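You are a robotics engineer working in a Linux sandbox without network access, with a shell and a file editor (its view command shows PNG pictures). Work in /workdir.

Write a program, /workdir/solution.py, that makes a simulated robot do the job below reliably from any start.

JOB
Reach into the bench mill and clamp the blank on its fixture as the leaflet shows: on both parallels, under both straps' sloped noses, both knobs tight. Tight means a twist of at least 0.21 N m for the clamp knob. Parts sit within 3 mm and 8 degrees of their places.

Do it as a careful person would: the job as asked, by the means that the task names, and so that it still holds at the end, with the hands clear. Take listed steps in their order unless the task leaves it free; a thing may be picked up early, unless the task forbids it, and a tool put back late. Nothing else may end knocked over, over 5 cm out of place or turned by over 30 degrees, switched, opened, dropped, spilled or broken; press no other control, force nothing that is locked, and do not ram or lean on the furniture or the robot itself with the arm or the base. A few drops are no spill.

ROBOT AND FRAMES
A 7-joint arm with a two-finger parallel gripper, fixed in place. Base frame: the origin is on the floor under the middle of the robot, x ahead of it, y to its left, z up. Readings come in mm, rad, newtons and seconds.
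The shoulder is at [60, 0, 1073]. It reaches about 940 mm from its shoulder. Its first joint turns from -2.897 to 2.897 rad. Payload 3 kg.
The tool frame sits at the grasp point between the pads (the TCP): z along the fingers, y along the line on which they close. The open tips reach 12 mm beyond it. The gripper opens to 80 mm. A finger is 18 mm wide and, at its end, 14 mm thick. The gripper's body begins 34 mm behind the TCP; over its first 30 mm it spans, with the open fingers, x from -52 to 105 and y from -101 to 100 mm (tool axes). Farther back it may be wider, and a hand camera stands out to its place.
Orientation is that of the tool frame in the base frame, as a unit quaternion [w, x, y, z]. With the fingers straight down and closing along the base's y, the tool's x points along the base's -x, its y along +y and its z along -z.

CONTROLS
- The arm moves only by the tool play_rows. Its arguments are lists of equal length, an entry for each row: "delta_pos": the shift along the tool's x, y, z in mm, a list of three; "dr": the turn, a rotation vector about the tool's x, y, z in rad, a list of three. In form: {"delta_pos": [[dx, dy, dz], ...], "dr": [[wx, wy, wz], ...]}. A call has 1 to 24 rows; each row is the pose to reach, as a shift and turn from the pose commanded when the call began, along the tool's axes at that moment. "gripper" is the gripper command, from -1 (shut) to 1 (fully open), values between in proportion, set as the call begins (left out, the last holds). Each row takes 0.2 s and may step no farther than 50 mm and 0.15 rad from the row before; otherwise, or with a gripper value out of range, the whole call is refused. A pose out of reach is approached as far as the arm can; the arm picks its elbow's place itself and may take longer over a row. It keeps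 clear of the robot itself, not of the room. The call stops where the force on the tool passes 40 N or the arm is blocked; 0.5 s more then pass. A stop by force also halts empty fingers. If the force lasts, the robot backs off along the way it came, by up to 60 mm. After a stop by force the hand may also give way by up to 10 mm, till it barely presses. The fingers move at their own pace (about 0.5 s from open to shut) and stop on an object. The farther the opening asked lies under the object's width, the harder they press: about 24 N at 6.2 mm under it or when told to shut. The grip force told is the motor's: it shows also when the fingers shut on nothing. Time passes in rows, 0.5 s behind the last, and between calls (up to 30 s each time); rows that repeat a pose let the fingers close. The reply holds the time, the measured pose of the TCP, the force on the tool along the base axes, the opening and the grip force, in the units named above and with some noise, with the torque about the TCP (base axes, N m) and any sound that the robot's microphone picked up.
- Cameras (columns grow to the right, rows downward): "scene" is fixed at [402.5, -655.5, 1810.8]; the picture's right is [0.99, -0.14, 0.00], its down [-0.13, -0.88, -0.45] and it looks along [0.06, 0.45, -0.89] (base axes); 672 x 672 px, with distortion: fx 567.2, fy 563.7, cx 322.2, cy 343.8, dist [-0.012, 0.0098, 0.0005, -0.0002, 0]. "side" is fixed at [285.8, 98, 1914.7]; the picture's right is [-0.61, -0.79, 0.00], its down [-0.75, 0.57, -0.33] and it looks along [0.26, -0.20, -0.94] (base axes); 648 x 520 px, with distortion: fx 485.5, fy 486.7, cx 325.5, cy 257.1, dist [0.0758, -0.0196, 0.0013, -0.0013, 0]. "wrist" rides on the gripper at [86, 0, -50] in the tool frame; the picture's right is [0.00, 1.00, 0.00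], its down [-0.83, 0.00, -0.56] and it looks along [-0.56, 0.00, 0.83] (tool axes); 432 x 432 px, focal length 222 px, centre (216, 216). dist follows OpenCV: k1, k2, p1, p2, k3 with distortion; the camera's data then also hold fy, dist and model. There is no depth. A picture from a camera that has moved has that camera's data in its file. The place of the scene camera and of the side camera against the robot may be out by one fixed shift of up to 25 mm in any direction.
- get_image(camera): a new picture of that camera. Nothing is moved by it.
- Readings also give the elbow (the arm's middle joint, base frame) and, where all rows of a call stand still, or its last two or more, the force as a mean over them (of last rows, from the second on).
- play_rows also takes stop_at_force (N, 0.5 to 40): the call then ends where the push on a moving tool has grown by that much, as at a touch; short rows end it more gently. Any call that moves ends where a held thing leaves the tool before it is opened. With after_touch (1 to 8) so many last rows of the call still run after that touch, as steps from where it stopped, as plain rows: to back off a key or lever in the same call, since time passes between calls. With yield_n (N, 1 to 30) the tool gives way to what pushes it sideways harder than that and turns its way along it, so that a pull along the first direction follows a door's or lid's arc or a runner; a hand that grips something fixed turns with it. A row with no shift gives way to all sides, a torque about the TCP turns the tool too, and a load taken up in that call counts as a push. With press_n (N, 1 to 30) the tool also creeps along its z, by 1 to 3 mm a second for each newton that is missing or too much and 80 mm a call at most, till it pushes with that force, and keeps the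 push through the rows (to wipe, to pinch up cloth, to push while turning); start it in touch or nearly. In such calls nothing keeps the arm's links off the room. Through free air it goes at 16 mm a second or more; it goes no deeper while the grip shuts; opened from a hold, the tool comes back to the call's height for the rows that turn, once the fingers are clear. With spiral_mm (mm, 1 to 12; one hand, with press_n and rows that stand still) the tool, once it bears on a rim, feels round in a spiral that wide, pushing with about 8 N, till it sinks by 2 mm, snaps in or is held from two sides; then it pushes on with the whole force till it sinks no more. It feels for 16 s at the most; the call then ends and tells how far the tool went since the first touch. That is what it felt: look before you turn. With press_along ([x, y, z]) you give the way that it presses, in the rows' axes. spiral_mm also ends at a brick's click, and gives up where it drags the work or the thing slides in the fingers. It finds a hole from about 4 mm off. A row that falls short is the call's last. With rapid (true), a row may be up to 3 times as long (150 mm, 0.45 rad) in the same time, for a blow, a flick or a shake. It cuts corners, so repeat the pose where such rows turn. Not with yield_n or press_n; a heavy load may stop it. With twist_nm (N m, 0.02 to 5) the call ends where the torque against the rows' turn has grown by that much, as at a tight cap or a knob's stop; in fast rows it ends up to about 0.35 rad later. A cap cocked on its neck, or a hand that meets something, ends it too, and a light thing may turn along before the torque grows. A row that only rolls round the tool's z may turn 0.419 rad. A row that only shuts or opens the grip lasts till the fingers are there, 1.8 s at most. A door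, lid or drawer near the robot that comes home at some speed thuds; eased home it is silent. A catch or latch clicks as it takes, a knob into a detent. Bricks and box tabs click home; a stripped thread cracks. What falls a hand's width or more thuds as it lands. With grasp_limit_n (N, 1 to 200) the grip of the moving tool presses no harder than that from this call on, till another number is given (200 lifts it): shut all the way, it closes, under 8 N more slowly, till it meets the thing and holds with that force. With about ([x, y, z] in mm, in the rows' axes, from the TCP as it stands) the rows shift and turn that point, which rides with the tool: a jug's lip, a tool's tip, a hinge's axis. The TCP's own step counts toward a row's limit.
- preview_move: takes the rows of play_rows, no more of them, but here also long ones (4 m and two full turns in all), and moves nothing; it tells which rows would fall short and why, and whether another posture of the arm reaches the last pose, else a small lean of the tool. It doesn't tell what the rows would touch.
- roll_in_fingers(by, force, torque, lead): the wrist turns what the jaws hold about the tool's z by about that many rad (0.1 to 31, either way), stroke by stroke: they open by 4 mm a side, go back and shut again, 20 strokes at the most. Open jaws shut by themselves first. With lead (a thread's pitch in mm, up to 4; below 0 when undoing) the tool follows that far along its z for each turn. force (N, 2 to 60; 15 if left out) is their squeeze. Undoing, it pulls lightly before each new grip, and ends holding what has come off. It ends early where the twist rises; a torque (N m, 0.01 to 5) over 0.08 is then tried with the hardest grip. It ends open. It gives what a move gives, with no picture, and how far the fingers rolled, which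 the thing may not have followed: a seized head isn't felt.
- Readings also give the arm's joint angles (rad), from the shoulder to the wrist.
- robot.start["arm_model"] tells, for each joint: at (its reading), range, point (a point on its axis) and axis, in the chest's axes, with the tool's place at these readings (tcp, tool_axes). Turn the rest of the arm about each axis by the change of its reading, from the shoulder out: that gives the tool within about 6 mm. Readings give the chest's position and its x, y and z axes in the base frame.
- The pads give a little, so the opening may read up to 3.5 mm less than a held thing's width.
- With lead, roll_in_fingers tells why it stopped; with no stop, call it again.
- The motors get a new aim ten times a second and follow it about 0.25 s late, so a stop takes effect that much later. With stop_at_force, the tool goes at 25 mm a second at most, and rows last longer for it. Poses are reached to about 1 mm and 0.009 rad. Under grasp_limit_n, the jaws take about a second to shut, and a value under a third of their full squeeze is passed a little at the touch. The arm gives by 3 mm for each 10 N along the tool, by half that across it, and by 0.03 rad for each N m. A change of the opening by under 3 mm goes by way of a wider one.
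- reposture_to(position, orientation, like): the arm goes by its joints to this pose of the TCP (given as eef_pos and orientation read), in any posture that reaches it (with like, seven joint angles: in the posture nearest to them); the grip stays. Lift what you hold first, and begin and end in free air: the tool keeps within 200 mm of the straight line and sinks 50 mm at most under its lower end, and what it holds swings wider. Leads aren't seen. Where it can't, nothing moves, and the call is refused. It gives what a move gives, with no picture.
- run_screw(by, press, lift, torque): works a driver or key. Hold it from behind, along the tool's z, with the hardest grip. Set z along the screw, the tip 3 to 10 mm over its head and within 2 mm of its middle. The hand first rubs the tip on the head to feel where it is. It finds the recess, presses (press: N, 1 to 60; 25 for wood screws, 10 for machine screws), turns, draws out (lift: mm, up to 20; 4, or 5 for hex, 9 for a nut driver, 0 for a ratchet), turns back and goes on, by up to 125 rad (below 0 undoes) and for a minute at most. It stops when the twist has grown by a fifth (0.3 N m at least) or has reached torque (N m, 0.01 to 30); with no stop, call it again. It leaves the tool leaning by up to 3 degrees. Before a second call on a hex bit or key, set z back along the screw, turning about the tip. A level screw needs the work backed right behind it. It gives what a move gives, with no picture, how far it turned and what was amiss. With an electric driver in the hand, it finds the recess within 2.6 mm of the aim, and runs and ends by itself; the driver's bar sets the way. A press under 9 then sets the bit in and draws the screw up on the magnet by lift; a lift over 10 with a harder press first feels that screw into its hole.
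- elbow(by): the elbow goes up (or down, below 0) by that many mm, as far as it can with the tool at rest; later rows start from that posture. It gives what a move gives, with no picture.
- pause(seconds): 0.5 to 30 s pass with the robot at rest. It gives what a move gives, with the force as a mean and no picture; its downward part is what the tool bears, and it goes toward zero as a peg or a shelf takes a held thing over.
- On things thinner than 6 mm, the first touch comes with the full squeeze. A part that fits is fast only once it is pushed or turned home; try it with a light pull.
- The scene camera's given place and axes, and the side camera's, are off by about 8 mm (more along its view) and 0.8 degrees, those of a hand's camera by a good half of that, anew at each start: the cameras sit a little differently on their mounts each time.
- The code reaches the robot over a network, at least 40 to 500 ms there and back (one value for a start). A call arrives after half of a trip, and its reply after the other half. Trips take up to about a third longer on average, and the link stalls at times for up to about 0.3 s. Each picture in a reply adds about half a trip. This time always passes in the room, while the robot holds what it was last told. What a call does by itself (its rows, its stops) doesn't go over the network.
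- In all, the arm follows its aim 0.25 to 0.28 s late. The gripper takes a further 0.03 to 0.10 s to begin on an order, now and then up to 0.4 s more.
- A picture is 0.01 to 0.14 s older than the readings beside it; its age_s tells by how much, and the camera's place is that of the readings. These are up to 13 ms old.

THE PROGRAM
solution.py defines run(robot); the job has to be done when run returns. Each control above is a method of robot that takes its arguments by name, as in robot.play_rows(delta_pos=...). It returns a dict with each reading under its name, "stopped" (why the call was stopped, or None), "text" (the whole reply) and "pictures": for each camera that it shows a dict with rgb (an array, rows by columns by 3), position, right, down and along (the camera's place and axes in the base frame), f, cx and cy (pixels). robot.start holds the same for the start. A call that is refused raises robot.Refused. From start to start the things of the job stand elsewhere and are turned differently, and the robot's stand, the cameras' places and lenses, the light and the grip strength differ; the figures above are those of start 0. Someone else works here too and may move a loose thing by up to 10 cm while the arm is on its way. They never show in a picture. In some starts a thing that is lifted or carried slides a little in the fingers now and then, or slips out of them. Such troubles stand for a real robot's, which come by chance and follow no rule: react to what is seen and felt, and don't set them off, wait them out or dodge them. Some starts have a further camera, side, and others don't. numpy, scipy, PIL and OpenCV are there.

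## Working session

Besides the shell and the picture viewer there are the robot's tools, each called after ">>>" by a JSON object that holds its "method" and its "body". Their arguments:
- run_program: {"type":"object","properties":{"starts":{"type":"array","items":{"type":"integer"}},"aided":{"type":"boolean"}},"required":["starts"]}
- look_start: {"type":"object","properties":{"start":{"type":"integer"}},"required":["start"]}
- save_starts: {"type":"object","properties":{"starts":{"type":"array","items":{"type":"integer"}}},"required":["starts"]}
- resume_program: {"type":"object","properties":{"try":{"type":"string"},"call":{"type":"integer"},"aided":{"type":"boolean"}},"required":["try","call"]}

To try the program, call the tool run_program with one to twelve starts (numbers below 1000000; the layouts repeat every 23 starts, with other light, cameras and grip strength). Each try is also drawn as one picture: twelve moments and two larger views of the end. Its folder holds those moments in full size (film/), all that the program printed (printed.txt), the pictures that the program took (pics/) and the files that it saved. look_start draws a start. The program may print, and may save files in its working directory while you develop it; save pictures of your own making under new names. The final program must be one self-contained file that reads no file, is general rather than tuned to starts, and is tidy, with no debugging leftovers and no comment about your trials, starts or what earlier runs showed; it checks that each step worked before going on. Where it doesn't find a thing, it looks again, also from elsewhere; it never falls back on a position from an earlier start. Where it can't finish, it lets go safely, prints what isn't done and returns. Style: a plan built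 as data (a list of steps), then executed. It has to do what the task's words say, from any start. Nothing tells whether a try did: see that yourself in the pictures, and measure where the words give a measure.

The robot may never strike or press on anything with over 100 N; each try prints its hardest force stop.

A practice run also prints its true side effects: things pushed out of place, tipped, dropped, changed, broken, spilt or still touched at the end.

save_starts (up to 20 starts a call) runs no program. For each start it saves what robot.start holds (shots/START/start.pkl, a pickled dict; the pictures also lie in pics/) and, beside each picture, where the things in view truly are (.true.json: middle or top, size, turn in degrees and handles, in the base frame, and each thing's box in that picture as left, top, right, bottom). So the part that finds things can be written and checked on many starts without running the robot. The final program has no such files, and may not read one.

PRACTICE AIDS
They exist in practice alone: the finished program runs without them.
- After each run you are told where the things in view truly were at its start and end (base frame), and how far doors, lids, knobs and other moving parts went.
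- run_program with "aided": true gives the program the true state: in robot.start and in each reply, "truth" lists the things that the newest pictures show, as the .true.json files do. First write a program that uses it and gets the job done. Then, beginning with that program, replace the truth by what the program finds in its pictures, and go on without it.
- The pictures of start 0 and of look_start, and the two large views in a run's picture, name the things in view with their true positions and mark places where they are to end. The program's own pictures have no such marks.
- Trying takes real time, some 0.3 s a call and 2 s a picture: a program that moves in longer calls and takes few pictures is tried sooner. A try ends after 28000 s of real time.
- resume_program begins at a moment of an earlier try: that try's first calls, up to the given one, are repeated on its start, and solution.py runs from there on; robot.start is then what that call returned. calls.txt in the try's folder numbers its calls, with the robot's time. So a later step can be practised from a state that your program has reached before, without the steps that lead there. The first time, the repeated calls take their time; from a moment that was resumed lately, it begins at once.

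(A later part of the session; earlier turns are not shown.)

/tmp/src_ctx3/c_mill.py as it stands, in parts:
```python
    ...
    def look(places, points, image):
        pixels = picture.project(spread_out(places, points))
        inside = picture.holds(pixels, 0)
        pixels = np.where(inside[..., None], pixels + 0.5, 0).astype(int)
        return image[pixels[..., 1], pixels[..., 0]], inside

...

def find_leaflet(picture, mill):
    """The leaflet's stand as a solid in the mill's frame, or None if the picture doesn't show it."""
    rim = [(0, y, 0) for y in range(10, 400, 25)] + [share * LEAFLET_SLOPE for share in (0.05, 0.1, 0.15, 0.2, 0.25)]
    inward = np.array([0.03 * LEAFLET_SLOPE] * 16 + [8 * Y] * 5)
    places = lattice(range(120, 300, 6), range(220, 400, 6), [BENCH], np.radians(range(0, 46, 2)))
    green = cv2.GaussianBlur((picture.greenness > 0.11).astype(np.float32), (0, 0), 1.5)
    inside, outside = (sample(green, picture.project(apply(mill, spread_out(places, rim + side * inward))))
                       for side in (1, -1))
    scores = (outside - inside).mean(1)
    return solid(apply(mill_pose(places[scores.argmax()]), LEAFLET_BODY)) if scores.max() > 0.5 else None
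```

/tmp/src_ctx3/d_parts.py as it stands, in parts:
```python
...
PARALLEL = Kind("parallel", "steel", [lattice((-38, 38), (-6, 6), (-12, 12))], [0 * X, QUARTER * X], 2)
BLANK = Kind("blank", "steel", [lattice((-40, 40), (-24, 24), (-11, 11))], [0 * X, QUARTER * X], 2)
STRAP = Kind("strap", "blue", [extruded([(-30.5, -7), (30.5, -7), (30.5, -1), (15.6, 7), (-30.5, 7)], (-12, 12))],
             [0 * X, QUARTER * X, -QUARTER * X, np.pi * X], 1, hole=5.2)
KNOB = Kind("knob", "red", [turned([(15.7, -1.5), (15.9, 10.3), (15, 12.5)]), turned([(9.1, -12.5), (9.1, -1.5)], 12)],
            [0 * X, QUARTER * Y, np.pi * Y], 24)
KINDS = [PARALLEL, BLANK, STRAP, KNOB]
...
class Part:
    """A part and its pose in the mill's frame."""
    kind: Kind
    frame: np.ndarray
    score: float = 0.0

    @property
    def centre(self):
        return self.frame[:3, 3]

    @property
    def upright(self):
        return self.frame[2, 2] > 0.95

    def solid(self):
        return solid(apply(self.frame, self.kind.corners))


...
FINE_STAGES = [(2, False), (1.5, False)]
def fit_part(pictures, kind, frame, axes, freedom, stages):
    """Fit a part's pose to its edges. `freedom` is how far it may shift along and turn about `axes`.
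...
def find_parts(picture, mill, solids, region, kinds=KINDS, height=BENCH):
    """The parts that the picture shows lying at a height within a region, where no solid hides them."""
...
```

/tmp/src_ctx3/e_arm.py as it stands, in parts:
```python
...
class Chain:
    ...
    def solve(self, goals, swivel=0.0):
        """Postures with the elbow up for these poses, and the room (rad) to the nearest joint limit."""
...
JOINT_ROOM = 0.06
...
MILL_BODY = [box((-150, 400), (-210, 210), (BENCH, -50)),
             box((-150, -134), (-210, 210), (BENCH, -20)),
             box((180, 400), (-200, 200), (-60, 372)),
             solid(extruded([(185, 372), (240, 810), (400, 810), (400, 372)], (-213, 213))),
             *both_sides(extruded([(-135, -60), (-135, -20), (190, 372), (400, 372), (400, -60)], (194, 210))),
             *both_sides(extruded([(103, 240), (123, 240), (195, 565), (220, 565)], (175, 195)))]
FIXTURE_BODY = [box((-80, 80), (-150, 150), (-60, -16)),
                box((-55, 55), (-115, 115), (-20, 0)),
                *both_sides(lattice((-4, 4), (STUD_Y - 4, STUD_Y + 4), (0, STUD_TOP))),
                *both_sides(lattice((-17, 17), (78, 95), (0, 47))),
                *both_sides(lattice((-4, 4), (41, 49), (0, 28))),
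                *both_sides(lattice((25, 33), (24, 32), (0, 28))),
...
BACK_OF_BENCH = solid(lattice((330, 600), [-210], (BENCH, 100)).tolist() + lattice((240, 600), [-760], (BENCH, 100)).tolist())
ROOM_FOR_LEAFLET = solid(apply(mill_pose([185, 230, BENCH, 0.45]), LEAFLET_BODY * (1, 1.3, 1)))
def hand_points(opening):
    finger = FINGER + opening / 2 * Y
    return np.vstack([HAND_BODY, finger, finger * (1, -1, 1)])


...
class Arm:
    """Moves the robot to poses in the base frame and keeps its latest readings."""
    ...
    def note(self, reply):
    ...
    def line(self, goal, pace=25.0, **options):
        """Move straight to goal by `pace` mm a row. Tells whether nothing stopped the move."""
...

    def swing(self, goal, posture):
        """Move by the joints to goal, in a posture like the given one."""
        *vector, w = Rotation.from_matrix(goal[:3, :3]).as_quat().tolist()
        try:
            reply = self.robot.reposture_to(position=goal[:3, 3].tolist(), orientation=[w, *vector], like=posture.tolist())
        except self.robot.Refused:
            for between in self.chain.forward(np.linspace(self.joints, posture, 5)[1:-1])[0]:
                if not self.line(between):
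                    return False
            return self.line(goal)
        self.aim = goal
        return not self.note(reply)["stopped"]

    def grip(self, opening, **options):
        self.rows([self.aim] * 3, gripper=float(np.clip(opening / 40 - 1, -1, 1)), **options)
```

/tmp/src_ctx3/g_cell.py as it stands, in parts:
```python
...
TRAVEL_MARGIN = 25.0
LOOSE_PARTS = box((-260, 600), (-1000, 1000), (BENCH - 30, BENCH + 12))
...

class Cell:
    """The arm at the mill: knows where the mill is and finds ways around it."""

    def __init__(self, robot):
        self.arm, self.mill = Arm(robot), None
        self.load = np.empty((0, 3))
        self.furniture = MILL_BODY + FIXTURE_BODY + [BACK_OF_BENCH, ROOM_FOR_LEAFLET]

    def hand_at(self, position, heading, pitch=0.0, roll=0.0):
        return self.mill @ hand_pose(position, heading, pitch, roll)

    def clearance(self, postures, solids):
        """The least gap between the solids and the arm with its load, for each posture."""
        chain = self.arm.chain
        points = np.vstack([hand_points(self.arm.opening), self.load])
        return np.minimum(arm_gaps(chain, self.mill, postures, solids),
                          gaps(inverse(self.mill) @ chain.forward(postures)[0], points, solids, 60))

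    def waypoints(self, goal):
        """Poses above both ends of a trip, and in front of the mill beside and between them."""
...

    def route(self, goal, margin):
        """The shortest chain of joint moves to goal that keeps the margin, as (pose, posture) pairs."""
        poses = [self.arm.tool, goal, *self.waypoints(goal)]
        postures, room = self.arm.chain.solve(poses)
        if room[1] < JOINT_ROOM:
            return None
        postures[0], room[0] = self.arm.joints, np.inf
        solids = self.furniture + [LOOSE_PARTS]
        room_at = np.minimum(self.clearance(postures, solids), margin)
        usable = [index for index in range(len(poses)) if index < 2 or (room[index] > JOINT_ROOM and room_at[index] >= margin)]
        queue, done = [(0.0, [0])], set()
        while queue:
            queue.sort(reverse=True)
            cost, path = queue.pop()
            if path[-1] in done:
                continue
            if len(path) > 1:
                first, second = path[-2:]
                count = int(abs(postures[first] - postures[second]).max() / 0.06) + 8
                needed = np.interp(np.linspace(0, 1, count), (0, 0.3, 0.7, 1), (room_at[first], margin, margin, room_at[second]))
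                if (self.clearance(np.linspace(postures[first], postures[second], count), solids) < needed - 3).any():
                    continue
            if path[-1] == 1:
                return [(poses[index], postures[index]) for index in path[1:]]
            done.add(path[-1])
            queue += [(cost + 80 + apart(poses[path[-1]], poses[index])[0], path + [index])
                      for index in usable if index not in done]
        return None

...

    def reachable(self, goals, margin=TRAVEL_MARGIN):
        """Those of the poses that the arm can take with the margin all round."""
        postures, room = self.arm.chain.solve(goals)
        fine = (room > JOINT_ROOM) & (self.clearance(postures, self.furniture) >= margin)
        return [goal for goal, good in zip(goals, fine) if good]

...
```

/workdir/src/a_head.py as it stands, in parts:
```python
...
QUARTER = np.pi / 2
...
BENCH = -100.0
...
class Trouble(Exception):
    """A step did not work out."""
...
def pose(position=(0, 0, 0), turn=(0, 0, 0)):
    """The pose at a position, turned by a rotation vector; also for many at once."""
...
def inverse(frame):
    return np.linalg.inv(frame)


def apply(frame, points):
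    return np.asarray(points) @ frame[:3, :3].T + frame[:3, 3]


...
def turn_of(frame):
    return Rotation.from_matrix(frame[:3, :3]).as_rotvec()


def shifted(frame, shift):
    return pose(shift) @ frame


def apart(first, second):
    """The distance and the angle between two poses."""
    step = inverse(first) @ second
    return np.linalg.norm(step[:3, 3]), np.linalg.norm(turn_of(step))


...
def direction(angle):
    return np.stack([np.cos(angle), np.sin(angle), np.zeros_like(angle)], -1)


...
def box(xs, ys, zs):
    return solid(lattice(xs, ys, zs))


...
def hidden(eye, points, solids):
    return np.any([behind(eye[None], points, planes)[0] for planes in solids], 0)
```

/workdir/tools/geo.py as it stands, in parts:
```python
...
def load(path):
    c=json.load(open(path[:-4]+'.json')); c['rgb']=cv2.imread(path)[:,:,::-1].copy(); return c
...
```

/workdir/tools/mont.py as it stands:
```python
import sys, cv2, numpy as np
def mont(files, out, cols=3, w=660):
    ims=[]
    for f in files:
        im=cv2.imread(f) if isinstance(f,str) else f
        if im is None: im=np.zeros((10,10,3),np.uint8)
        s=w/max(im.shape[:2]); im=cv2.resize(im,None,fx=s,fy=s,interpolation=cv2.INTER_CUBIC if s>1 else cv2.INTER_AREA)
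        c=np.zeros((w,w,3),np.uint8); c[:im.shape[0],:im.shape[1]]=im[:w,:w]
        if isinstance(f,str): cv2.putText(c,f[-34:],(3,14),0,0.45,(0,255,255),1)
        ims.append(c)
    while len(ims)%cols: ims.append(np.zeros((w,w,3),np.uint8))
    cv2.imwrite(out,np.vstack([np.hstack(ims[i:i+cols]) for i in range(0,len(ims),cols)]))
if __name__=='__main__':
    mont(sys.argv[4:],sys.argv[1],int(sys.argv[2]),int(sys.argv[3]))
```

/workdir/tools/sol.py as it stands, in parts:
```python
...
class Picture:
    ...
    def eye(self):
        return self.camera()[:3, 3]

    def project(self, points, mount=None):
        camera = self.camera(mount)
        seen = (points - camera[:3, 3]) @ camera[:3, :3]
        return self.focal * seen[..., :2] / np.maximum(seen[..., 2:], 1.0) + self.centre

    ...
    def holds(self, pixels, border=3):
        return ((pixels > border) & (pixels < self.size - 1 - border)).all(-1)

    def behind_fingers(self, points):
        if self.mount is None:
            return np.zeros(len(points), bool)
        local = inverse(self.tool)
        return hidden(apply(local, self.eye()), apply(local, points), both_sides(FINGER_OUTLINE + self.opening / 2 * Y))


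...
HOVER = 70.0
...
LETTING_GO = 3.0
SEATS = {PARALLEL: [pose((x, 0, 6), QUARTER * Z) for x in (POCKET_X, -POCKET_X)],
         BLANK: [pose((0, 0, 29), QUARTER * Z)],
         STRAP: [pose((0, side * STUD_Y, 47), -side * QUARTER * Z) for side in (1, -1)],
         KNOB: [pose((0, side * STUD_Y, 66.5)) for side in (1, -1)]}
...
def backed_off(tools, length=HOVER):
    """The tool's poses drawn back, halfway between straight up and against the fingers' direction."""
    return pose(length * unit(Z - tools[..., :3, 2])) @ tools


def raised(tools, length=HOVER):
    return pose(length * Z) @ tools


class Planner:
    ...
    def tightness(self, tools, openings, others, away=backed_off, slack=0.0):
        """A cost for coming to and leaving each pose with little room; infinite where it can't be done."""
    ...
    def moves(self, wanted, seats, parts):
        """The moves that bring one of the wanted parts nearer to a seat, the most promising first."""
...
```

```bash
cd /workdir; python3 - <<'E'
import re
s=open('src/g_cell.py').read()
s=s.replace('''        self.arm, self.mill = Arm(robot), None
        self.load = np.empty((0, 3))
        self.furniture = MILL_BODY + FIXTURE_BODY + [BACK_OF_BENCH, ROOM_FOR_LEAFLET]
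''','''        self.arm = Arm(robot)
        super().__init__(self.arm.chain, np.eye(4))
        self.load = np.empty((0, 3))
''').replace('class Cell:','class Cell(Planner):')
s=s.replace('''    def clearance(self, postures''','''    @property
    def hand(self):
        """The tool's pose in the mill's frame."""
        return inverse(self.mill) @ self.arm.tool

    def clearance(self, postures''')
open('src/g_cell.py','w').write(s)
s=open('src/e_arm.py').read()
s=s.replace('''    def swing(self''','''    def settle(self, goal):
        """Move to goal and take out what the readings show to be left over."""
        self.line(goal)
        miss = np.round(goal[:3, 3] - self.tool[:3, 3])
        if miss.any() and not self.reply["stopped"]:
            self.line(shifted(self.aim, miss))

    def feel(self, shift, pace, force=4.0):
        """Move by a shift, slowly, up to a touch. Tells whether something was touched."""
        return not self.line(shifted(self.aim, shift), pace, stop_at_force=force)

    def press(self, path, force, **options):
        """Follow these poses while pressing downward."""
        return self.rows(path, press_n=force, press_along=(-Z @ self.aim[:3, :3]).tolist(), **options)

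    def swing(self''')
open('src/e_arm.py','w').write(s)
E
cat > src/h_sight.py <<'E'
# ----------------------------------------------------------------------------- keeping track of parts

ON_BENCH = box((-230, 320), (-700, 700), (BENCH - 10, 0))
SURVEY_OF_BENCH = [[((x, side * y, z), side * heading, pitch) for x, y, z, heading, pitch in views]
                   for views in ([(-100, 260, 200, 0, 0), (-130, 250, 160, 0.3, 0.1), (-170, 250, 130, 0.4, 0.2)],
                                 [(-100, 400, 110, 0, 0), (-100, 340, 110, 0.4, 0.1), (-130, 290, 110, 0.7, 0.2)],
                                 [(-170, 130, 110, QUARTER, -0.2), (-170, 60, 110, 0.8, -0.2)],
                                 [(20, 340, 60, 0, 0.2), (-40, 330, 60, 0.2, 0.3), (-120, 300, 60, 0.3, 0.4)])
                   for side in (1, -1)]
IN_FINGERS = np.array([4, 0.3, 4, 0.005, 0.1, 0.005])
HELD_STAGES = [(5, False), (3, False), *FINE_STAGES]


class Sight(Cell):
    """Knows where the parts are."""

    def __init__(self, robot):
        super().__init__(robot)
        self.loose, self.seated = [], []

    def others(self, part):
        return [other.solid() for other in self.loose + self.seated if other is not part]

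    def in_view(self, picture, part):
        """The share of a part that the picture would show."""
        points = apply(part.frame, part.kind.points)
        seen = picture.holds(picture.project(apply(self.mill, points))) & ~picture.behind_fingers(apply(self.mill, points))
        return np.mean(seen & ~hidden(apply(inverse(self.mill), picture.eye()), points, MILL_BODY + [self.leaflet]))

    def observe(self, picture, kinds=KINDS):
        """Bring the list of loose parts up to date with a picture."""
        found = find_parts(picture, self.mill, MILL_BODY + [BACK_OF_BENCH, self.leaflet], ON_BENCH, kinds)
        found = [part for part in found if self.in_view(picture, part) > 0.6]
        colours = {kind.colour for kind in kinds}
        kept = [old for old in self.loose if old.kind.colour not in colours or self.in_view(picture, old) < 0.95]
        for part in found:
            same = [old for old in self.loose if old.kind.colour == part.kind.colour and np.linalg.norm(old.centre - part.centre) < 22]
            part.range = np.linalg.norm(apply(self.mill, part.centre) - picture.eye()) / self.in_view(picture, part) ** 2
            kept = [old for old in kept if old not in same]
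            kept.insert(0, same[0] if same and same[0].range < 0.6 * part.range and
                        np.linalg.norm(same[0].centre - part.centre) < 5 else part)
        self.loose = [part for kind in KINDS for part in [part for part in kept if part.kind is kind][:self.to_seat(kind)]]

    def to_seat(self, kind):
        return len(SEATS[kind]) - sum(part.kind is kind for part in self.seated)

    def lying(self, kind):
        return [part for part in self.loose if part.kind is kind]

    def look_from(self, views):
        """A picture from the first of these views that the arm can get to."""
        for goal in self.reachable([self.hand_at(*view) for view in views], 15):
            if self.route(goal):
                self.travel(goal)
                return self.arm.look()
        return None

    def survey(self):
        """Find the leaflet's stand, and the parts in front of the mill and on both sides."""
        self.observe(self.first_view)
        for views in SURVEY_OF_BENCH[1::-1]:
            picture = self.look_from(views)
            if picture is not None and views is SURVEY_OF_BENCH[0]:
                self.leaflet = find_leaflet(picture, self.mill, self.leaflet)
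            if picture is not None:
                self.observe(picture)

    def search(self, kind):
        """Look from one place after another till the parts of a kind are found."""
        for views in SURVEY_OF_BENCH:
            picture = self.look_from(views)
            if picture is not None:
                self.observe(picture)
            if len(self.lying(kind)) == self.to_seat(kind):
                return

    def find_again(self, part):
        """The part as a new picture shows it, in the turn nearest to the known one; None if it has gone."""
        self.observe(self.arm.look())
        for again in self.lying(part.kind):
            frame = min((again.frame @ twin for twin in part.kind.twins), key=lambda twin: apart(twin, part.frame)[1])
            gap, angle = apart(frame, part.frame)
            if gap < 12 and angle < 0.25:
                again.frame = frame
                return again
        return None

    def in_fingers(self, kind, expected):
        """The held part's pose in the tool's frame, and the share of its edges found."""
        picture, tool = self.arm.look(), self.arm.tool
        frame, share = fit_part([picture], kind, picture.tool @ expected, picture.tool, IN_FINGERS, HELD_STAGES)
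        return inverse(picture.tool) @ frame, share


E
cat > src/i_job.py <<'E'
# ------------------------------------------------------------------------------------ handling the parts

ENGAGEMENT = {PARALLEL: 6, BLANK: 10, STRAP: 20, KNOB: 6}
DRAG_FORCE = 8.0
THREAD_PITCH, TIGHT = 1.25, 0.3


def describe(frame):
    return f"{frame[:3, 3].round(1)} {np.degrees(turn_of(frame)).round(1)}"


class Job(Sight):
    """Takes the parts from the bench to their seats."""

    def go(self, tool, pace=25.0):
        if not self.arm.line(self.mill @ tool, pace):
            raise Trouble(f"the arm was stopped ({self.arm.reply['stopped']})")

    def next_move(self, kind):
        seats = [seat for seat in SEATS[kind] if all(np.linalg.norm(part.centre - seat[:3, 3]) > 8 for part in self.seated)]
        for move in self.moves(self.lying(kind), seats, self.loose + self.seated):
            if self.route(self.mill @ backed_off(move.part.frame @ move.grasp.holds), opening=move.grasp.openings):
                return move
        return None

    def approach(self, move):
        """Hover over the part and look at it. Tells whether the move still fits."""
        grasp = move.grasp
        self.arm.grip(grasp.openings)
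        self.travel(self.mill @ backed_off(move.part.frame @ grasp.holds))
        part = self.find_again(move.part)
        if part is None:
            print("   not there")
            return False
        print("   refined", describe(inverse(move.part.frame) @ part.frame), round(part.score, 2))
        if move.way == "drag":
            move.goal = shifted(part.frame, move.goal[:3, 3] - move.part.centre)
        move.part, tool = part, part.frame @ grasp.holds
        return np.isfinite(self.tightness(tool[None], grasp.openings, self.others(part), slack=1.0)[0])

    def pick(self, move):
        """Take the part and lift it. Gives its pose in the tool's frame, or None."""
        arm, part, grasp = self.arm, move.part, move.grasp
        tool = part.frame @ grasp.holds
        arm.settle(self.mill @ backed_off(tool, 35))
        if not arm.feel((self.mill @ tool - arm.tool)[:3, 3], 4):
            expected = inverse(self.hand) @ part.frame
            expected[1, 3] = 0
            arm.grip(0)
            held, share = self.in_fingers(part.kind, expected)
            print("   gripped", arm.opening, arm.reply["grasp_force"], describe(inverse(expected) @ held), round(share, 2))
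            if abs(arm.opening - grasp.widths + 1) < 3.5:
                self.loose.remove(part)
                self.load = apply(held, part.kind.points)
                self.go(backed_off(self.hand), 12)
                return held
            arm.grip(grasp.openings)
        self.go(backed_off(tool))
        self.observe(arm.look())
        return None

    def bring(self, move, held):
        """Carry the held part to above its goal and look at it there."""
        self.travel(self.mill @ raised(move.goal @ inverse(held)))
        now, share = self.in_fingers(move.part.kind, held)
        print("   brought", self.arm.opening, describe(inverse(held) @ now), round(share, 2))
        return now

    def let_go(self, move):
        self.arm.grip(min(move.grasp.widths + 2 * LETTING_GO, 80) if move.way == "seat" else move.grasp.openings)
        self.load = np.empty((0, 3))
        self.go((raised if move.way == "seat" else backed_off)(self.hand))

    def lower(self, move, held, engagement):
        """Lower the held part to its goal, up to a touch. Gives how far above the goal it ends."""
        arm, tool = self.arm, move.goal @ inverse(held)
        arm.settle(self.mill @ raised(tool, 55))
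        if not arm.feel((engagement + 3 - 55) * Z, 5):
            arm.feel(-(engagement + 6) * Z, 1.5)
        print("   lowered", describe(inverse(move.goal) @ self.hand @ held), arm.reply["wrist_force"])
        return (self.hand @ held - move.goal)[2, 3]

    def carry(self, move):
        held = self.pick(move)
        if held is not None:
            self.lower(move, self.bring(move, held), 0)
            self.let_go(move)
            self.loose.append(Part(move.part.kind, move.goal))
            self.observe(self.arm.look())

    def drag(self, move):
        arm, tool = self.arm, move.part.frame @ move.grasp.holds
        self.go(backed_off(tool, 20))
        arm.settle(self.mill @ raised(tool, 6))
        if arm.feel(-11 * Z, 1.5, 2):
            print("   touched", describe(inverse(tool) @ self.hand))
            shift = self.mill[:3, :3] @ (move.goal[:3, 3] - move.part.centre)
            count = int(np.linalg.norm(shift) / 6) + 2
            start = self.hand
            for rows in np.array_split(np.arange(count), count // 20 + 1):
                path = [shifted(arm.aim, shift * step / count) for step in np.r_[0, 0, rows - rows[0] + 1, len(rows)]]
                if arm.press(path, DRAG_FORCE)["stopped"]:
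                    break
                print("   dragged", (self.hand - start)[:3, 3].round(1), arm.reply["wrist_force"])
            move.part.frame, move.part.range = shifted(move.part.frame, (self.hand - start)[:3, 3] * (1, 1, 0)), np.inf
        self.go(raised(self.hand, 8))
        self.go(backed_off(self.hand, HOVER - 8))
        self.observe(arm.look())

    def seat(self, move):
        arm, kind = self.arm, move.part.kind
        held = self.pick(move)
        if held is None:
            return
        held = self.bring(move, held)
        height = self.lower(move, held, ENGAGEMENT[kind])
        if kind is KNOB:
            for _ in range(4):
                reply = arm.note(arm.robot.roll_in_fingers(by=31, force=20, torque=TIGHT, lead=THREAD_PITCH))
                arm.aim = arm.tool
                print("   rolled", describe(self.hand), arm.opening, {key: value for key, value in reply.items() if key not in ("text", "truth", "pictures")})
                if reply["stopped"]:
                    break
        elif height > 2:
            arm.press([arm.aim] * 3, 10, spiral_mm=3)
            print("   spiral", describe(inverse(move.goal) @ self.hand @ held), arm.reply["wrist_force"])
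        self.let_go(move)
        frame, share = fit_part([arm.look()], kind, self.mill @ move.goal, self.mill, np.array([2, 2, 2, 0.03, 0.03, 0.05]), HELD_STAGES)
        print("   seen", describe(inverse(self.mill @ move.goal) @ frame), round(share, 2))
        self.seated.append(Part(kind, move.goal))

    def install(self, kind):
        """Put one more part of a kind in its seat."""
        left = self.to_seat(kind)
        for _ in range(12):
            if not self.lying(kind):
                self.search(kind)
            move = self.next_move(kind)
            if move is None:
                raise Trouble(f"no {kind.name} can be reached")
            print(move.way, kind.name, move.part.centre.round(), move.goal[:3, 3].round(), round(move.cost), "w", move.grasp.widths, "t", self.arm.reply["t"])
            if self.approach(move):
                getattr(self, move.way)(move)
            if self.to_seat(kind) < left:
                return
        raise Trouble(f"the {kind.name} could not be seated")


PLAN = [("find the fixture", Job.find_fixture),
        ("find the parts", Job.survey),
        ("first parallel in its pocket", Job.install, PARALLEL),
        ("second parallel in its pocket", Job.install, PARALLEL),
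        ("blank on the parallels", Job.install, BLANK),
        ("first strap on its stud", Job.install, STRAP),
        ("second strap on its stud", Job.install, STRAP),
        ("first knob tight", Job.install, KNOB),
        ("second knob tight", Job.install, KNOB)]


def run(robot):
    job = Job(robot)
    for index, (name, action, *arguments) in enumerate(PLAN):
        try:
            action(job, *arguments)
        except (Trouble, robot.Refused) as trouble:
            print(f"stopped: {trouble}; not done: {', '.join(step[0] for step in PLAN[index:])}")
            return
        print(f"done: {name}")
E
python3 - <<'E'
s=open('/workdir/src/d_parts.py').read()
s=s.replace("    score: float = 0.0\n","    score: float = 0.0\n    range: float = np.inf\n")
open('/workdir/src/d_parts.py','w').write(s)
s=open('/workdir/src/c_mill.py').read()
s=s.replace('def find_leaflet(picture, mill):','def find_leaflet(picture, mill, otherwise):').replace("frame, or None if the picture doesn't show it","frame, if the picture shows it").replace("> 0.5 else None","> 0.5 else otherwise")
open('/workdir/src/c_mill.py','w').write(s)
s=open('/workdir/src/g_cell.py').read()
s=s.replace('''    def clearance(self, postures, solids):
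        """The least gap between the solids and the arm with its load, for each posture."""
        chain = self.arm.chain
        points = np.vstack([hand_points(self.arm.opening), self.load])''','''    def clearance(self, postures, solids, opening=None):
        """The least gap between the solids and the arm with its load, for each posture."""
        chain = self.arm.chain
        points = np.vstack([hand_points(self.arm.opening if opening is None else opening), self.load])''')
a=s.index('    def route(self'); b=s.index('    def reachable(')
s=s[:a]+'''    def route(self, goal, margin=TRAVEL_MARGIN, opening=None):
        """The shortest chain of joint moves to goal that keeps the margin, as (pose, posture) pairs."""
        poses = [self.arm.tool, goal, *self.waypoints(goal)]
        postures, room = self.arm.chain.solve(poses)
        if room[1] < JOINT_ROOM:
            return None
        postures[0], room[0] = self.arm.joints, np.inf
        solids = self.furniture + [LOOSE_PARTS]
        room_at = np.minimum(self.clearance(postures, solids, opening), margin)
        usable = [index for index in range(len(poses)) if index < 2 or (room[index] > JOINT_ROOM and room_at[index] >= margin)]
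        queue, done = [(0.0, [0])], set()
        while queue:
            queue.sort(reverse=True)
            cost, path = queue.pop()
            if path[-1] in done:
                continue
            if len(path) > 1:
                first, second = path[-2:]
                count = int(abs(postures[first] - postures[second]).max() / 0.06) + 8
                needed = np.interp(np.linspace(0, 1, count), (0, 0.3, 0.7, 1), (room_at[first], margin, margin, room_at[second]))
                if (self.clearance(np.linspace(postures[first], postures[second], count), solids, opening) < needed - 3).any():
                    continue
            if path[-1] == 1:
                return [(poses[index], postures[index]) for index in path[1:]]
            done.add(path[-1])
            queue += [(cost + 80 + apart(poses[path[-1]], poses[index])[0], path + [index])
                      for index in usable if index not in done]
        return self.route(goal, margin / 2, opening) if margin > 10 else None

    def travel(self, goal, margin=TRAVEL_MARGIN):
        legs = self.route(goal, margin)
        if legs is None:
            raise Trouble("no free way for the arm")
        for target, posture in legs:
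            if not self.arm.swing(target, posture):
                raise Trouble(f"the arm was stopped on its way ({self.arm.reply['stopped']})")

'''+s[b:]
open('/workdir/src/g_cell.py','w').write(s)
E
python3 tools/build.py tools/logwrap.py; python3 -c "import solution"
```

```text
(no output)
```

>>> {"method": "run_program", "body": {"starts": [10], "aided": true}}

```text
start 10: the program ran to its end; ended at 277 s after 136 calls; force stops 0; side effects: none; picture: runs/012_start10/film.png
truly, at the start (base frame, mm): short blank middle [-10.0, 787.0, 751.0], turned -12.0 degrees; short parallel middle [-90.0, 675.0, 752.0], turned 14.0 degrees; clamp strap middle [530.0, 274.0, 747.0], turned 120.0 degrees; short parallel middle [89.0, 677.0, 752.0], turned 99.0 degrees; clamp strap middle [682.0, 285.0, 747.0], turned 56.0 degrees; clamp knob middle [471.0, 101.0, 752.0], turned 146.0 degrees; clamp knob middle [451.0, 247.0, 752.0], turned 116.0 degrees
truly, at the end (base frame, mm): short blank middle [298.0, 509.0, 872.0], turned -45.0 degrees; short parallel middle [308.0, 521.0, 845.0], turned -45.0 degrees; clamp strap middle [534.0, 262.0, 752.0], turned -174.0 degrees; short parallel middle [276.0, 505.0, 850.0], turned -45.0 degrees; clamp strap middle [254.0, 553.0, 891.0], turned 134.0 degrees; clamp knob middle [471.0, 101.0, 752.0], turned 146.0 degrees; clamp knob middle [451.0, 247.0, 752.0], turned 116.0 degrees; safety goggles middle [1004.0, 283.0, 777.0], turned -60.0 degrees
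0.  -0.2] 0.66
   gripped 11.9 21.7 [-3.1  0.  -1.3] [-0.   0.3  0.2] 0.78
   brought 11.9 [-0.3  0.2  0.9] [-0.1 -0.3 -0. ] 0.69
   #57 play_rows stopped in row 6: touch 
   lowered [ 0.1 -0.3 -0.6] [-0.  -0.1 -0.1] [0.2, 0.6, 0.5]
seat parallel [-78. 322. -88.] [-17.   0.   6.] 3 w 12.0 t 109.6
   refined [-0.9  0.  -0. ] [ 0.  -0.  -0.5] 0.64
   gripped 11.7 21.8 [-1.5  0.3 -1. ] [-0.  -0.5 -0. ] 0.67
   brought 11.7 [ 0.4 -0.2 -0.4] [0.  1.1 0.3] 0.74
   #75 play_rows stopped in row 11: touch 
   lowered [ 0.5 -0.1 13.6] [ 0.1  0.2 -0.2] [0.3, 0.1, -0.2]
   #76 play_rows  ['the tool went since the first touch: [0.0, -0.8, -0.6]']
   spiral [ 0.9 -0.7 12.8] [0.5 0.4 0.7] [2.8, -1.2, 8.4]
   seen [-0.1 -0.6 -0.4] [-0.5  0.2  0.9] 0.39
done: second parallel in its pocket
seat blank [-20. 415. -89.] [ 0.  0. 29.] 0 w 48.0 t 159.9
   refined [-1.1  0.2 -0. ] [0.  0.  0.2] 0.74
   gripped 47.7 22.0 [ 0.1 -0.1 -0.9] [-0.1 -0.1 -0.1] 0.72
   brought 47.7 [ 0.7 -0.2 -0.4] [-0.   0.4  0.1] 0.27
   #97 play_rows stopped in row 3: touch 
   lowered [ 0.2  0.5 12.5] [-0.2  0.   0.2] [0.3, 0.2, -1.8]
   #98 play_rows stopped in row 3: it sank and bears again, or is held from two sides ['the tool went since the first touch: [0.9, 0.5, -3.2]']
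   spiral [ 0.1 -0.7  7.6] [ 1.  -1.1  0.3] [0.6, -0.9, 0.1]
   seen [ 0.  -0.5  1.3] [-0.1 -6.2  0.4] 0.92
done: blank on the parallels
seat strap [ 112. -430.  -93.] [ 0. 62. 47.] 4 w 24.0 t 201.5
   refined [-0.4  1.4 -0. ] [-0.  -0.  -0.1] 0.81
   gripped 23.8 22.1 [-1.   0.1 -1. ] [0.  0.2 0. ] 0.71
   brought 23.8 [ 0.7 -0.1  0.7] [-0.  -0.5  0.1] 0.69
   #120 play_rows stopped in row 6: touch 
   lowered [-1.2 -0.7 19.8] [ 0.1 -0.3  0. ] [0.5, 0.6, 0.1]
   #121 play_rows stopped in row 3: it sank and bears again, or is held from two sides ['the tool went since the first touch: [1.1, 0.8, -4.0]']
   spiral [-0.5  0.3  2.7] [-1.  -1.9 -1.2] [0.1, 0.5, -0.3]
   seen [-1.4  0.5  0.8] [-0.3 -2.6 -1.2] 0.69
done: first strap on its stud
seat strap [  -3. -330.  -93.] [  0. -62.  47.] 11 w 24.0 t 252.4
   refined [ 1.   0.4 -0. ] [-0.  -0.  -0.2] 0.71
   gripped 24.2 22.0 [ 0.6 -0.  -1.5] [-0.  -0.7 -0. ] 0.85
   #136 reposture_to the held thing left the tool ['stopped: the held thing left the tool; the commanded pose is now the measured one']
stopped: the arm was stopped on its way (the held thing left the tool; the commanded pose is now the measured one); not done: second strap on its stud, first knob tight, second knob tight
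```

```bash
cd /workdir/runs/012_start10; head -22 printed.txt | cut -c1-200; ls pics | tr '\n' ' '
```

```text
fixture at [297.  509.3 841.1], turned 45.1 degrees, from 7 views
done: find the fixture
done: find the parts
seat parallel [-156.  391.  -88.] [17.  0.  6.] 2 w 12.0 t 31.1
   refined [ 0.8 -0.2 -0. ] [-0.   0.   1.2] 0.65
   gripped 11.9 22.0 [-0.6  0.1 -1.2] [-0.   0.5 -0.2] 0.81
   brought 11.9 [-0.6 -0.  -0.3] [ 0.   0.3 -0. ] 0.64
   #36 play_rows stopped in row 6: touch 
   lowered [-0.3  0.7  5.5] [-0.1 -0.1  0.2] [0.8, 0.7, -2.3]
   #37 play_rows stopped in row 3: it sank and bears again, or is held from two sides ['the tool went since the first touch: [-1.3, -0.3, 0.3]']
   spiral [-0.9 -0.7 -2.2] [ 0.7 -0.1 -0.1] [1.2, 0.5, -2.0]
   seen [ 0.4  0.6 -1.2] [ 0.2 -0.6 -0.4] 0.77
done: first parallel in its pocket
carry parallel [-29. 266. -88.] [-80. 320. -88.] 35 w 12.0 t 72.9
   refined [ 2.3 -0.4 -0. ] [ 0.  -0.  -0.2] 0.66
   gripped 11.9 21.7 [-3.1  0.  -1.3] [-0.   0.3  0.2] 0.78
   brought 11.9 [-0.3  0.2  0.9] [-0.1 -0.3 -0. ] 0.69
   #57 play_rows stopped in row 6: touch 
   lowered [ 0.1 -0.3 -0.6] [-0.  -0.1 -0.1] [0.2, 0.6, 0.5]
seat parallel [-78. 322. -88.] [-17.   0.   6.] 3 w 12.0 t 109.6
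   refined [-0.9  0.  -0. ] [ 0.  -0.  -0.5] 0.64
   gripped 11.7 21.8 [-1.5  0.3 -1. ] [-0.  -0.5 -0. ] 0.67
000_scene.json 000_scene.png 000_side.json 000_side.png 000_wrist.json 000_wrist.png 002_wrist.json 002_wrist.png 005_wrist.json 005_wrist.png 007_wrist.json 007_wrist.png 009_wrist.json 009_wrist.png 012_wrist.json 012_wrist.png 014_wrist.json 014_wrist.png 017_wrist.json 017_wrist.png 021_wrist.json 021_wrist.png 023_wrist.json 023_wrist.png 027_wrist.json 027_wrist.png 034_wrist.json 034_wrist.png 040_wrist.json 040_wrist.png 050_wrist.json 050_wrist.png 057_wrist.json 057_wrist.png 064_wrist.json 064_wrist.png 067_wrist.json 067_wrist.png 076_wrist.json 076_wrist.png 080_wrist.json 080_wrist.png 086_wrist.json 086_wrist.png 093_wrist.json 093_wrist.png 100_wrist.json 100_wrist.png 106_wrist.json 106_wrist.png 112_wrist.json 112_wrist.png 118_wrist.json 118_wrist.png 126_wrist.json 126_wrist.png 132_wrist.json 132_wrist.png 137_wrist.json 137_wrist.png 143_wrist.json 143_wrist.png 153_wrist.json 153_wrist.png 159_wrist.json 159_wrist.png 164_wrist.json 164_wrist.png 
```

View /workdir/runs/012_start10/film.png

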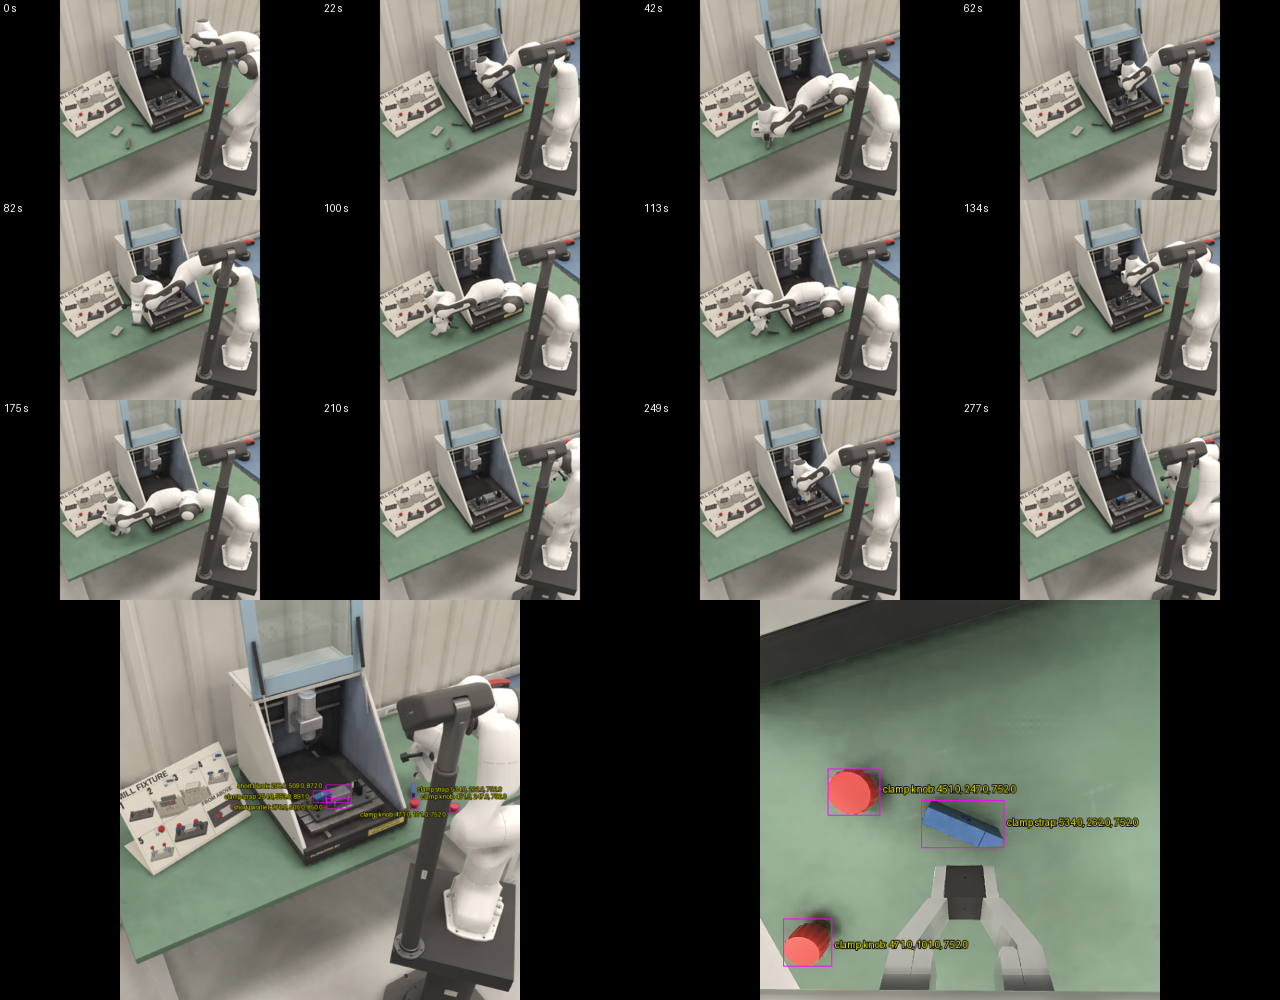

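```bash
cd /workdir/runs/012_start10; python3 ../../tools/mont.py ../../view/a.png 3 520 pics/034_wrist.png pics/040_wrist.png pics/050_wrist.png pics/086_wrist.png pics/093_wrist.png pics/100_wrist.png; cat > /workdir/tools/calls.py <<'E'
from db import *
def show(path,a,b):
    log=pickle.load(open(path+'/log.pkl','rb'))
    m=re.search(r'fixture at \[(.*?)\], turned (\S+)',open(path+'/printed.txt').read()); M=pose([float(v) for v in m[1].split()],np.radians(float(m[2]))*Z)
    for i,(n,kw,r) in enumerate(log):
        if not a<=i<=b: continue
        if not isinstance(r,dict): print(i,n,r); continue
        o={k:v for k,v in kw.items() if k not in('delta_pos','dr','position','orientation','like','press_along')}
        s=''
        if 'eef_pos' in r:
            w,*v=r['orientation']; T=inverse(M)@pose(r['eef_pos'],Rotation.from_quat([*v,w]).as_rotvec()); h=np.arctan2(-T[0,1],T[1,1])
            s=f"t{r['t']} {T[:3,3].round(1)} h{np.degrees(h):.0f} p{np.arcsin(T[:3,2]@direction(h)):.2f} F{(np.array(r['wrist_force'])@M[:3,:3]).round(1)} T{(np.array(r['ft_torque'])@M[:3,:3]).round(2)} w{r['width']}"
        print(i,n[:9],len(kw.get('dr',[])) or '',o or '',s,(r['stopped'] or '')[:45])
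if __name__=='__main__': show(glob.glob('/workdir/runs/'+sys.argv[1]+'*')[0],int(sys.argv[2]),int(sys.argv[3]))
E
cd /workdir/tools; python3 calls.py 012 31 40;  python3 calls.py 012 70 80; python3 calls.py 012 128 137
```

```text
31 reposture   t56.2 [17.1 -0.9 87.8] h90 p-0.00 F[-0.2 -0.1 -1.1] T[-0.02 -0.04  0.01] w11.9 
32 get_image  {'camera': 'wrist'}  
33 play_rows 2  t57.9 [17.2 -0.4 72.7] h90 p-0.01 F[-0.2  0.2 -2.2] T[0.   0.   0.01] w11.9 
34 play_rows 2  t59.1 [17.8 -0.7 74.2] h90 p-0.01 F[ 0.1  0.5 -2.4] T[-0.02 -0.04  0.03] w11.9 
35 play_rows 11 {'stop_at_force': 4.0} t62.2 [16.7 -0.3 28.4] h90 p-0.01 F[-0.  -0.3 -1.4] T[-0.02  0.04  0.  ] w11.9 
36 play_rows 10 {'stop_at_force': 4.0} t64.1 [17.7 -0.5 23.9] h90 p-0.01 F[ 1.1 -0.1 -2.3] T[ 0.    0.   -0.03] w11.9 stopped in row 6: the force on the tool chang
37 play_rows 3 {'press_n': 10, 'spiral_mm': 3} t69.7 [16.2  0.  16.2] h90 p-0.01 F[ 1.2 -0.5 -2. ] T[-0.02 -0.01  0.  ] w11.9 stopped in row 3: it sank and bears again, or
38 play_rows 3 {'gripper': -0.55} t71.3 [16.2  0.  15.8] h90 p-0.01 F[ 0.6 -0.6 -0.6] T[ 0.02 -0.02  0.01] w18.0 
39 play_rows 4  t72.9 [16.9 -1.7 86.3] h90 p-0.01 F[0.1 0.1 0.1] T[0.01 0.02 0.01] w18.0 
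40 get_image  {'camera': 'wrist'}  
70 reposture   t128.5 [-150.   323.8  120. ] h-126 p0.00 F[-0.1 -0.4 -2. ] T[-0.03 -0.01 -0.02] w11.7 
71 reposture   t132.2 [-150.3   -3.8  120.5] h90 p0.00 F[-0.1  0.8 -1.5] T[ 0.01 -0.02 -0.01] w11.7 
72 reposture   t134.0 [-16.9  -3.6  88.7] h90 p0.00 F[ 0.4 -0.3 -1.7] T[-0.01 -0.01  0.04] w11.7 
73 get_image  {'camera': 'wrist'}  
74 play_rows 2  t135.8 [-17.1  -2.8  74.4] h90 p-0.01 F[ 1.5 -0.1 -1.1] T[-0.02  0.04  0.03] w11.7 
75 play_rows 11 {'stop_at_force': 4.0} t138.8 [-17.3  -3.4  32.8] h90 p-0.01 F[ 0.3 -0.1 -0.2] T[0.02 0.01 0.  ] w0.1 stopped in row 11: the force on the tool chan
76 play_rows 3 {'press_n': 10, 'spiral_mm': 3} t156.2 [-18.   -3.8  32. ] h91 p-0.00 F[ 1.1 -2.8  8.4] T[ 0.04 -0.03 -0.01] w0.1 
77 play_rows 3 {'gripper': -0.55} t158.2 [-17.5  -3.5  31.9] h91 p-0.00 F[-0.4  1.  -0.1] T[ 0.02 -0.04  0.01] w18.0 
78 play_rows 4  t159.9 [-19.5  -1.8  99.5] h91 p-0.00 F[ 0.4 -0.7  0. ] T[0.   0.   0.01] w18.0 
79 get_image  {'camera': 'wrist'}  
80 play_rows 3 {'gripper': 0.55} t162.4 [-19.5  -1.8  99.4] h91 p-0.00 F[-0.6  0.4 -0.4] T[ 0.02 -0.01 -0.01] w62.6 
128 reposture   t263.9 [  -6.7 -347.6  -13.5] h-105 p-0.38 F[0.8 0.1 0.9] T[ 0.04  0.01 -0.01] w37.9 
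129 get_image  {'camera': 'wrist'}  
130 play_rows 3  t266.9 [  -3.1 -342.7  -48.2] h-105 p-0.37 F[-0.1  0.1 -0.1] T[-0.01 -0.04  0.02] w37.9 
131 play_rows 2  t268.1 [  -6.5 -342.3  -48. ] h-105 p-0.37 F[-0.6 -0.2  0.1] T[-0.04  0.01  0.  ] w37.9 
132 play_rows 10 {'stop_at_force': 4.0} t270.9 [  -5.3 -335.5  -83.2] h-105 p-0.37 F[-0.6  0.4  0.2] T[ 0.02  0.02 -0.01] w37.9 
133 play_rows 3 {'gripper': -1.0} t272.5 [  -5.2 -335.7  -82.9] h-105 p-0.38 F[-0.4 -0.4 -0.1] T[ 0.02 -0.01  0.02] w24.2 
134 get_image  {'camera': 'wrist'}  
135 play_rows 7  t275.2 [  -9.  -348.3  -13.5] h-105 p-0.37 F[-0.2 -0.4 -0.1] T[0.01 0.01 0.01] w0.0 
136 reposture   t276.7 [  -9.  -348.2  -13.8] h-105 p-0.37 F[-1.1 -0.2  0.6] T[0.01 0.01 0.05] w0.0 the held thing left the tool; the commanded p
```

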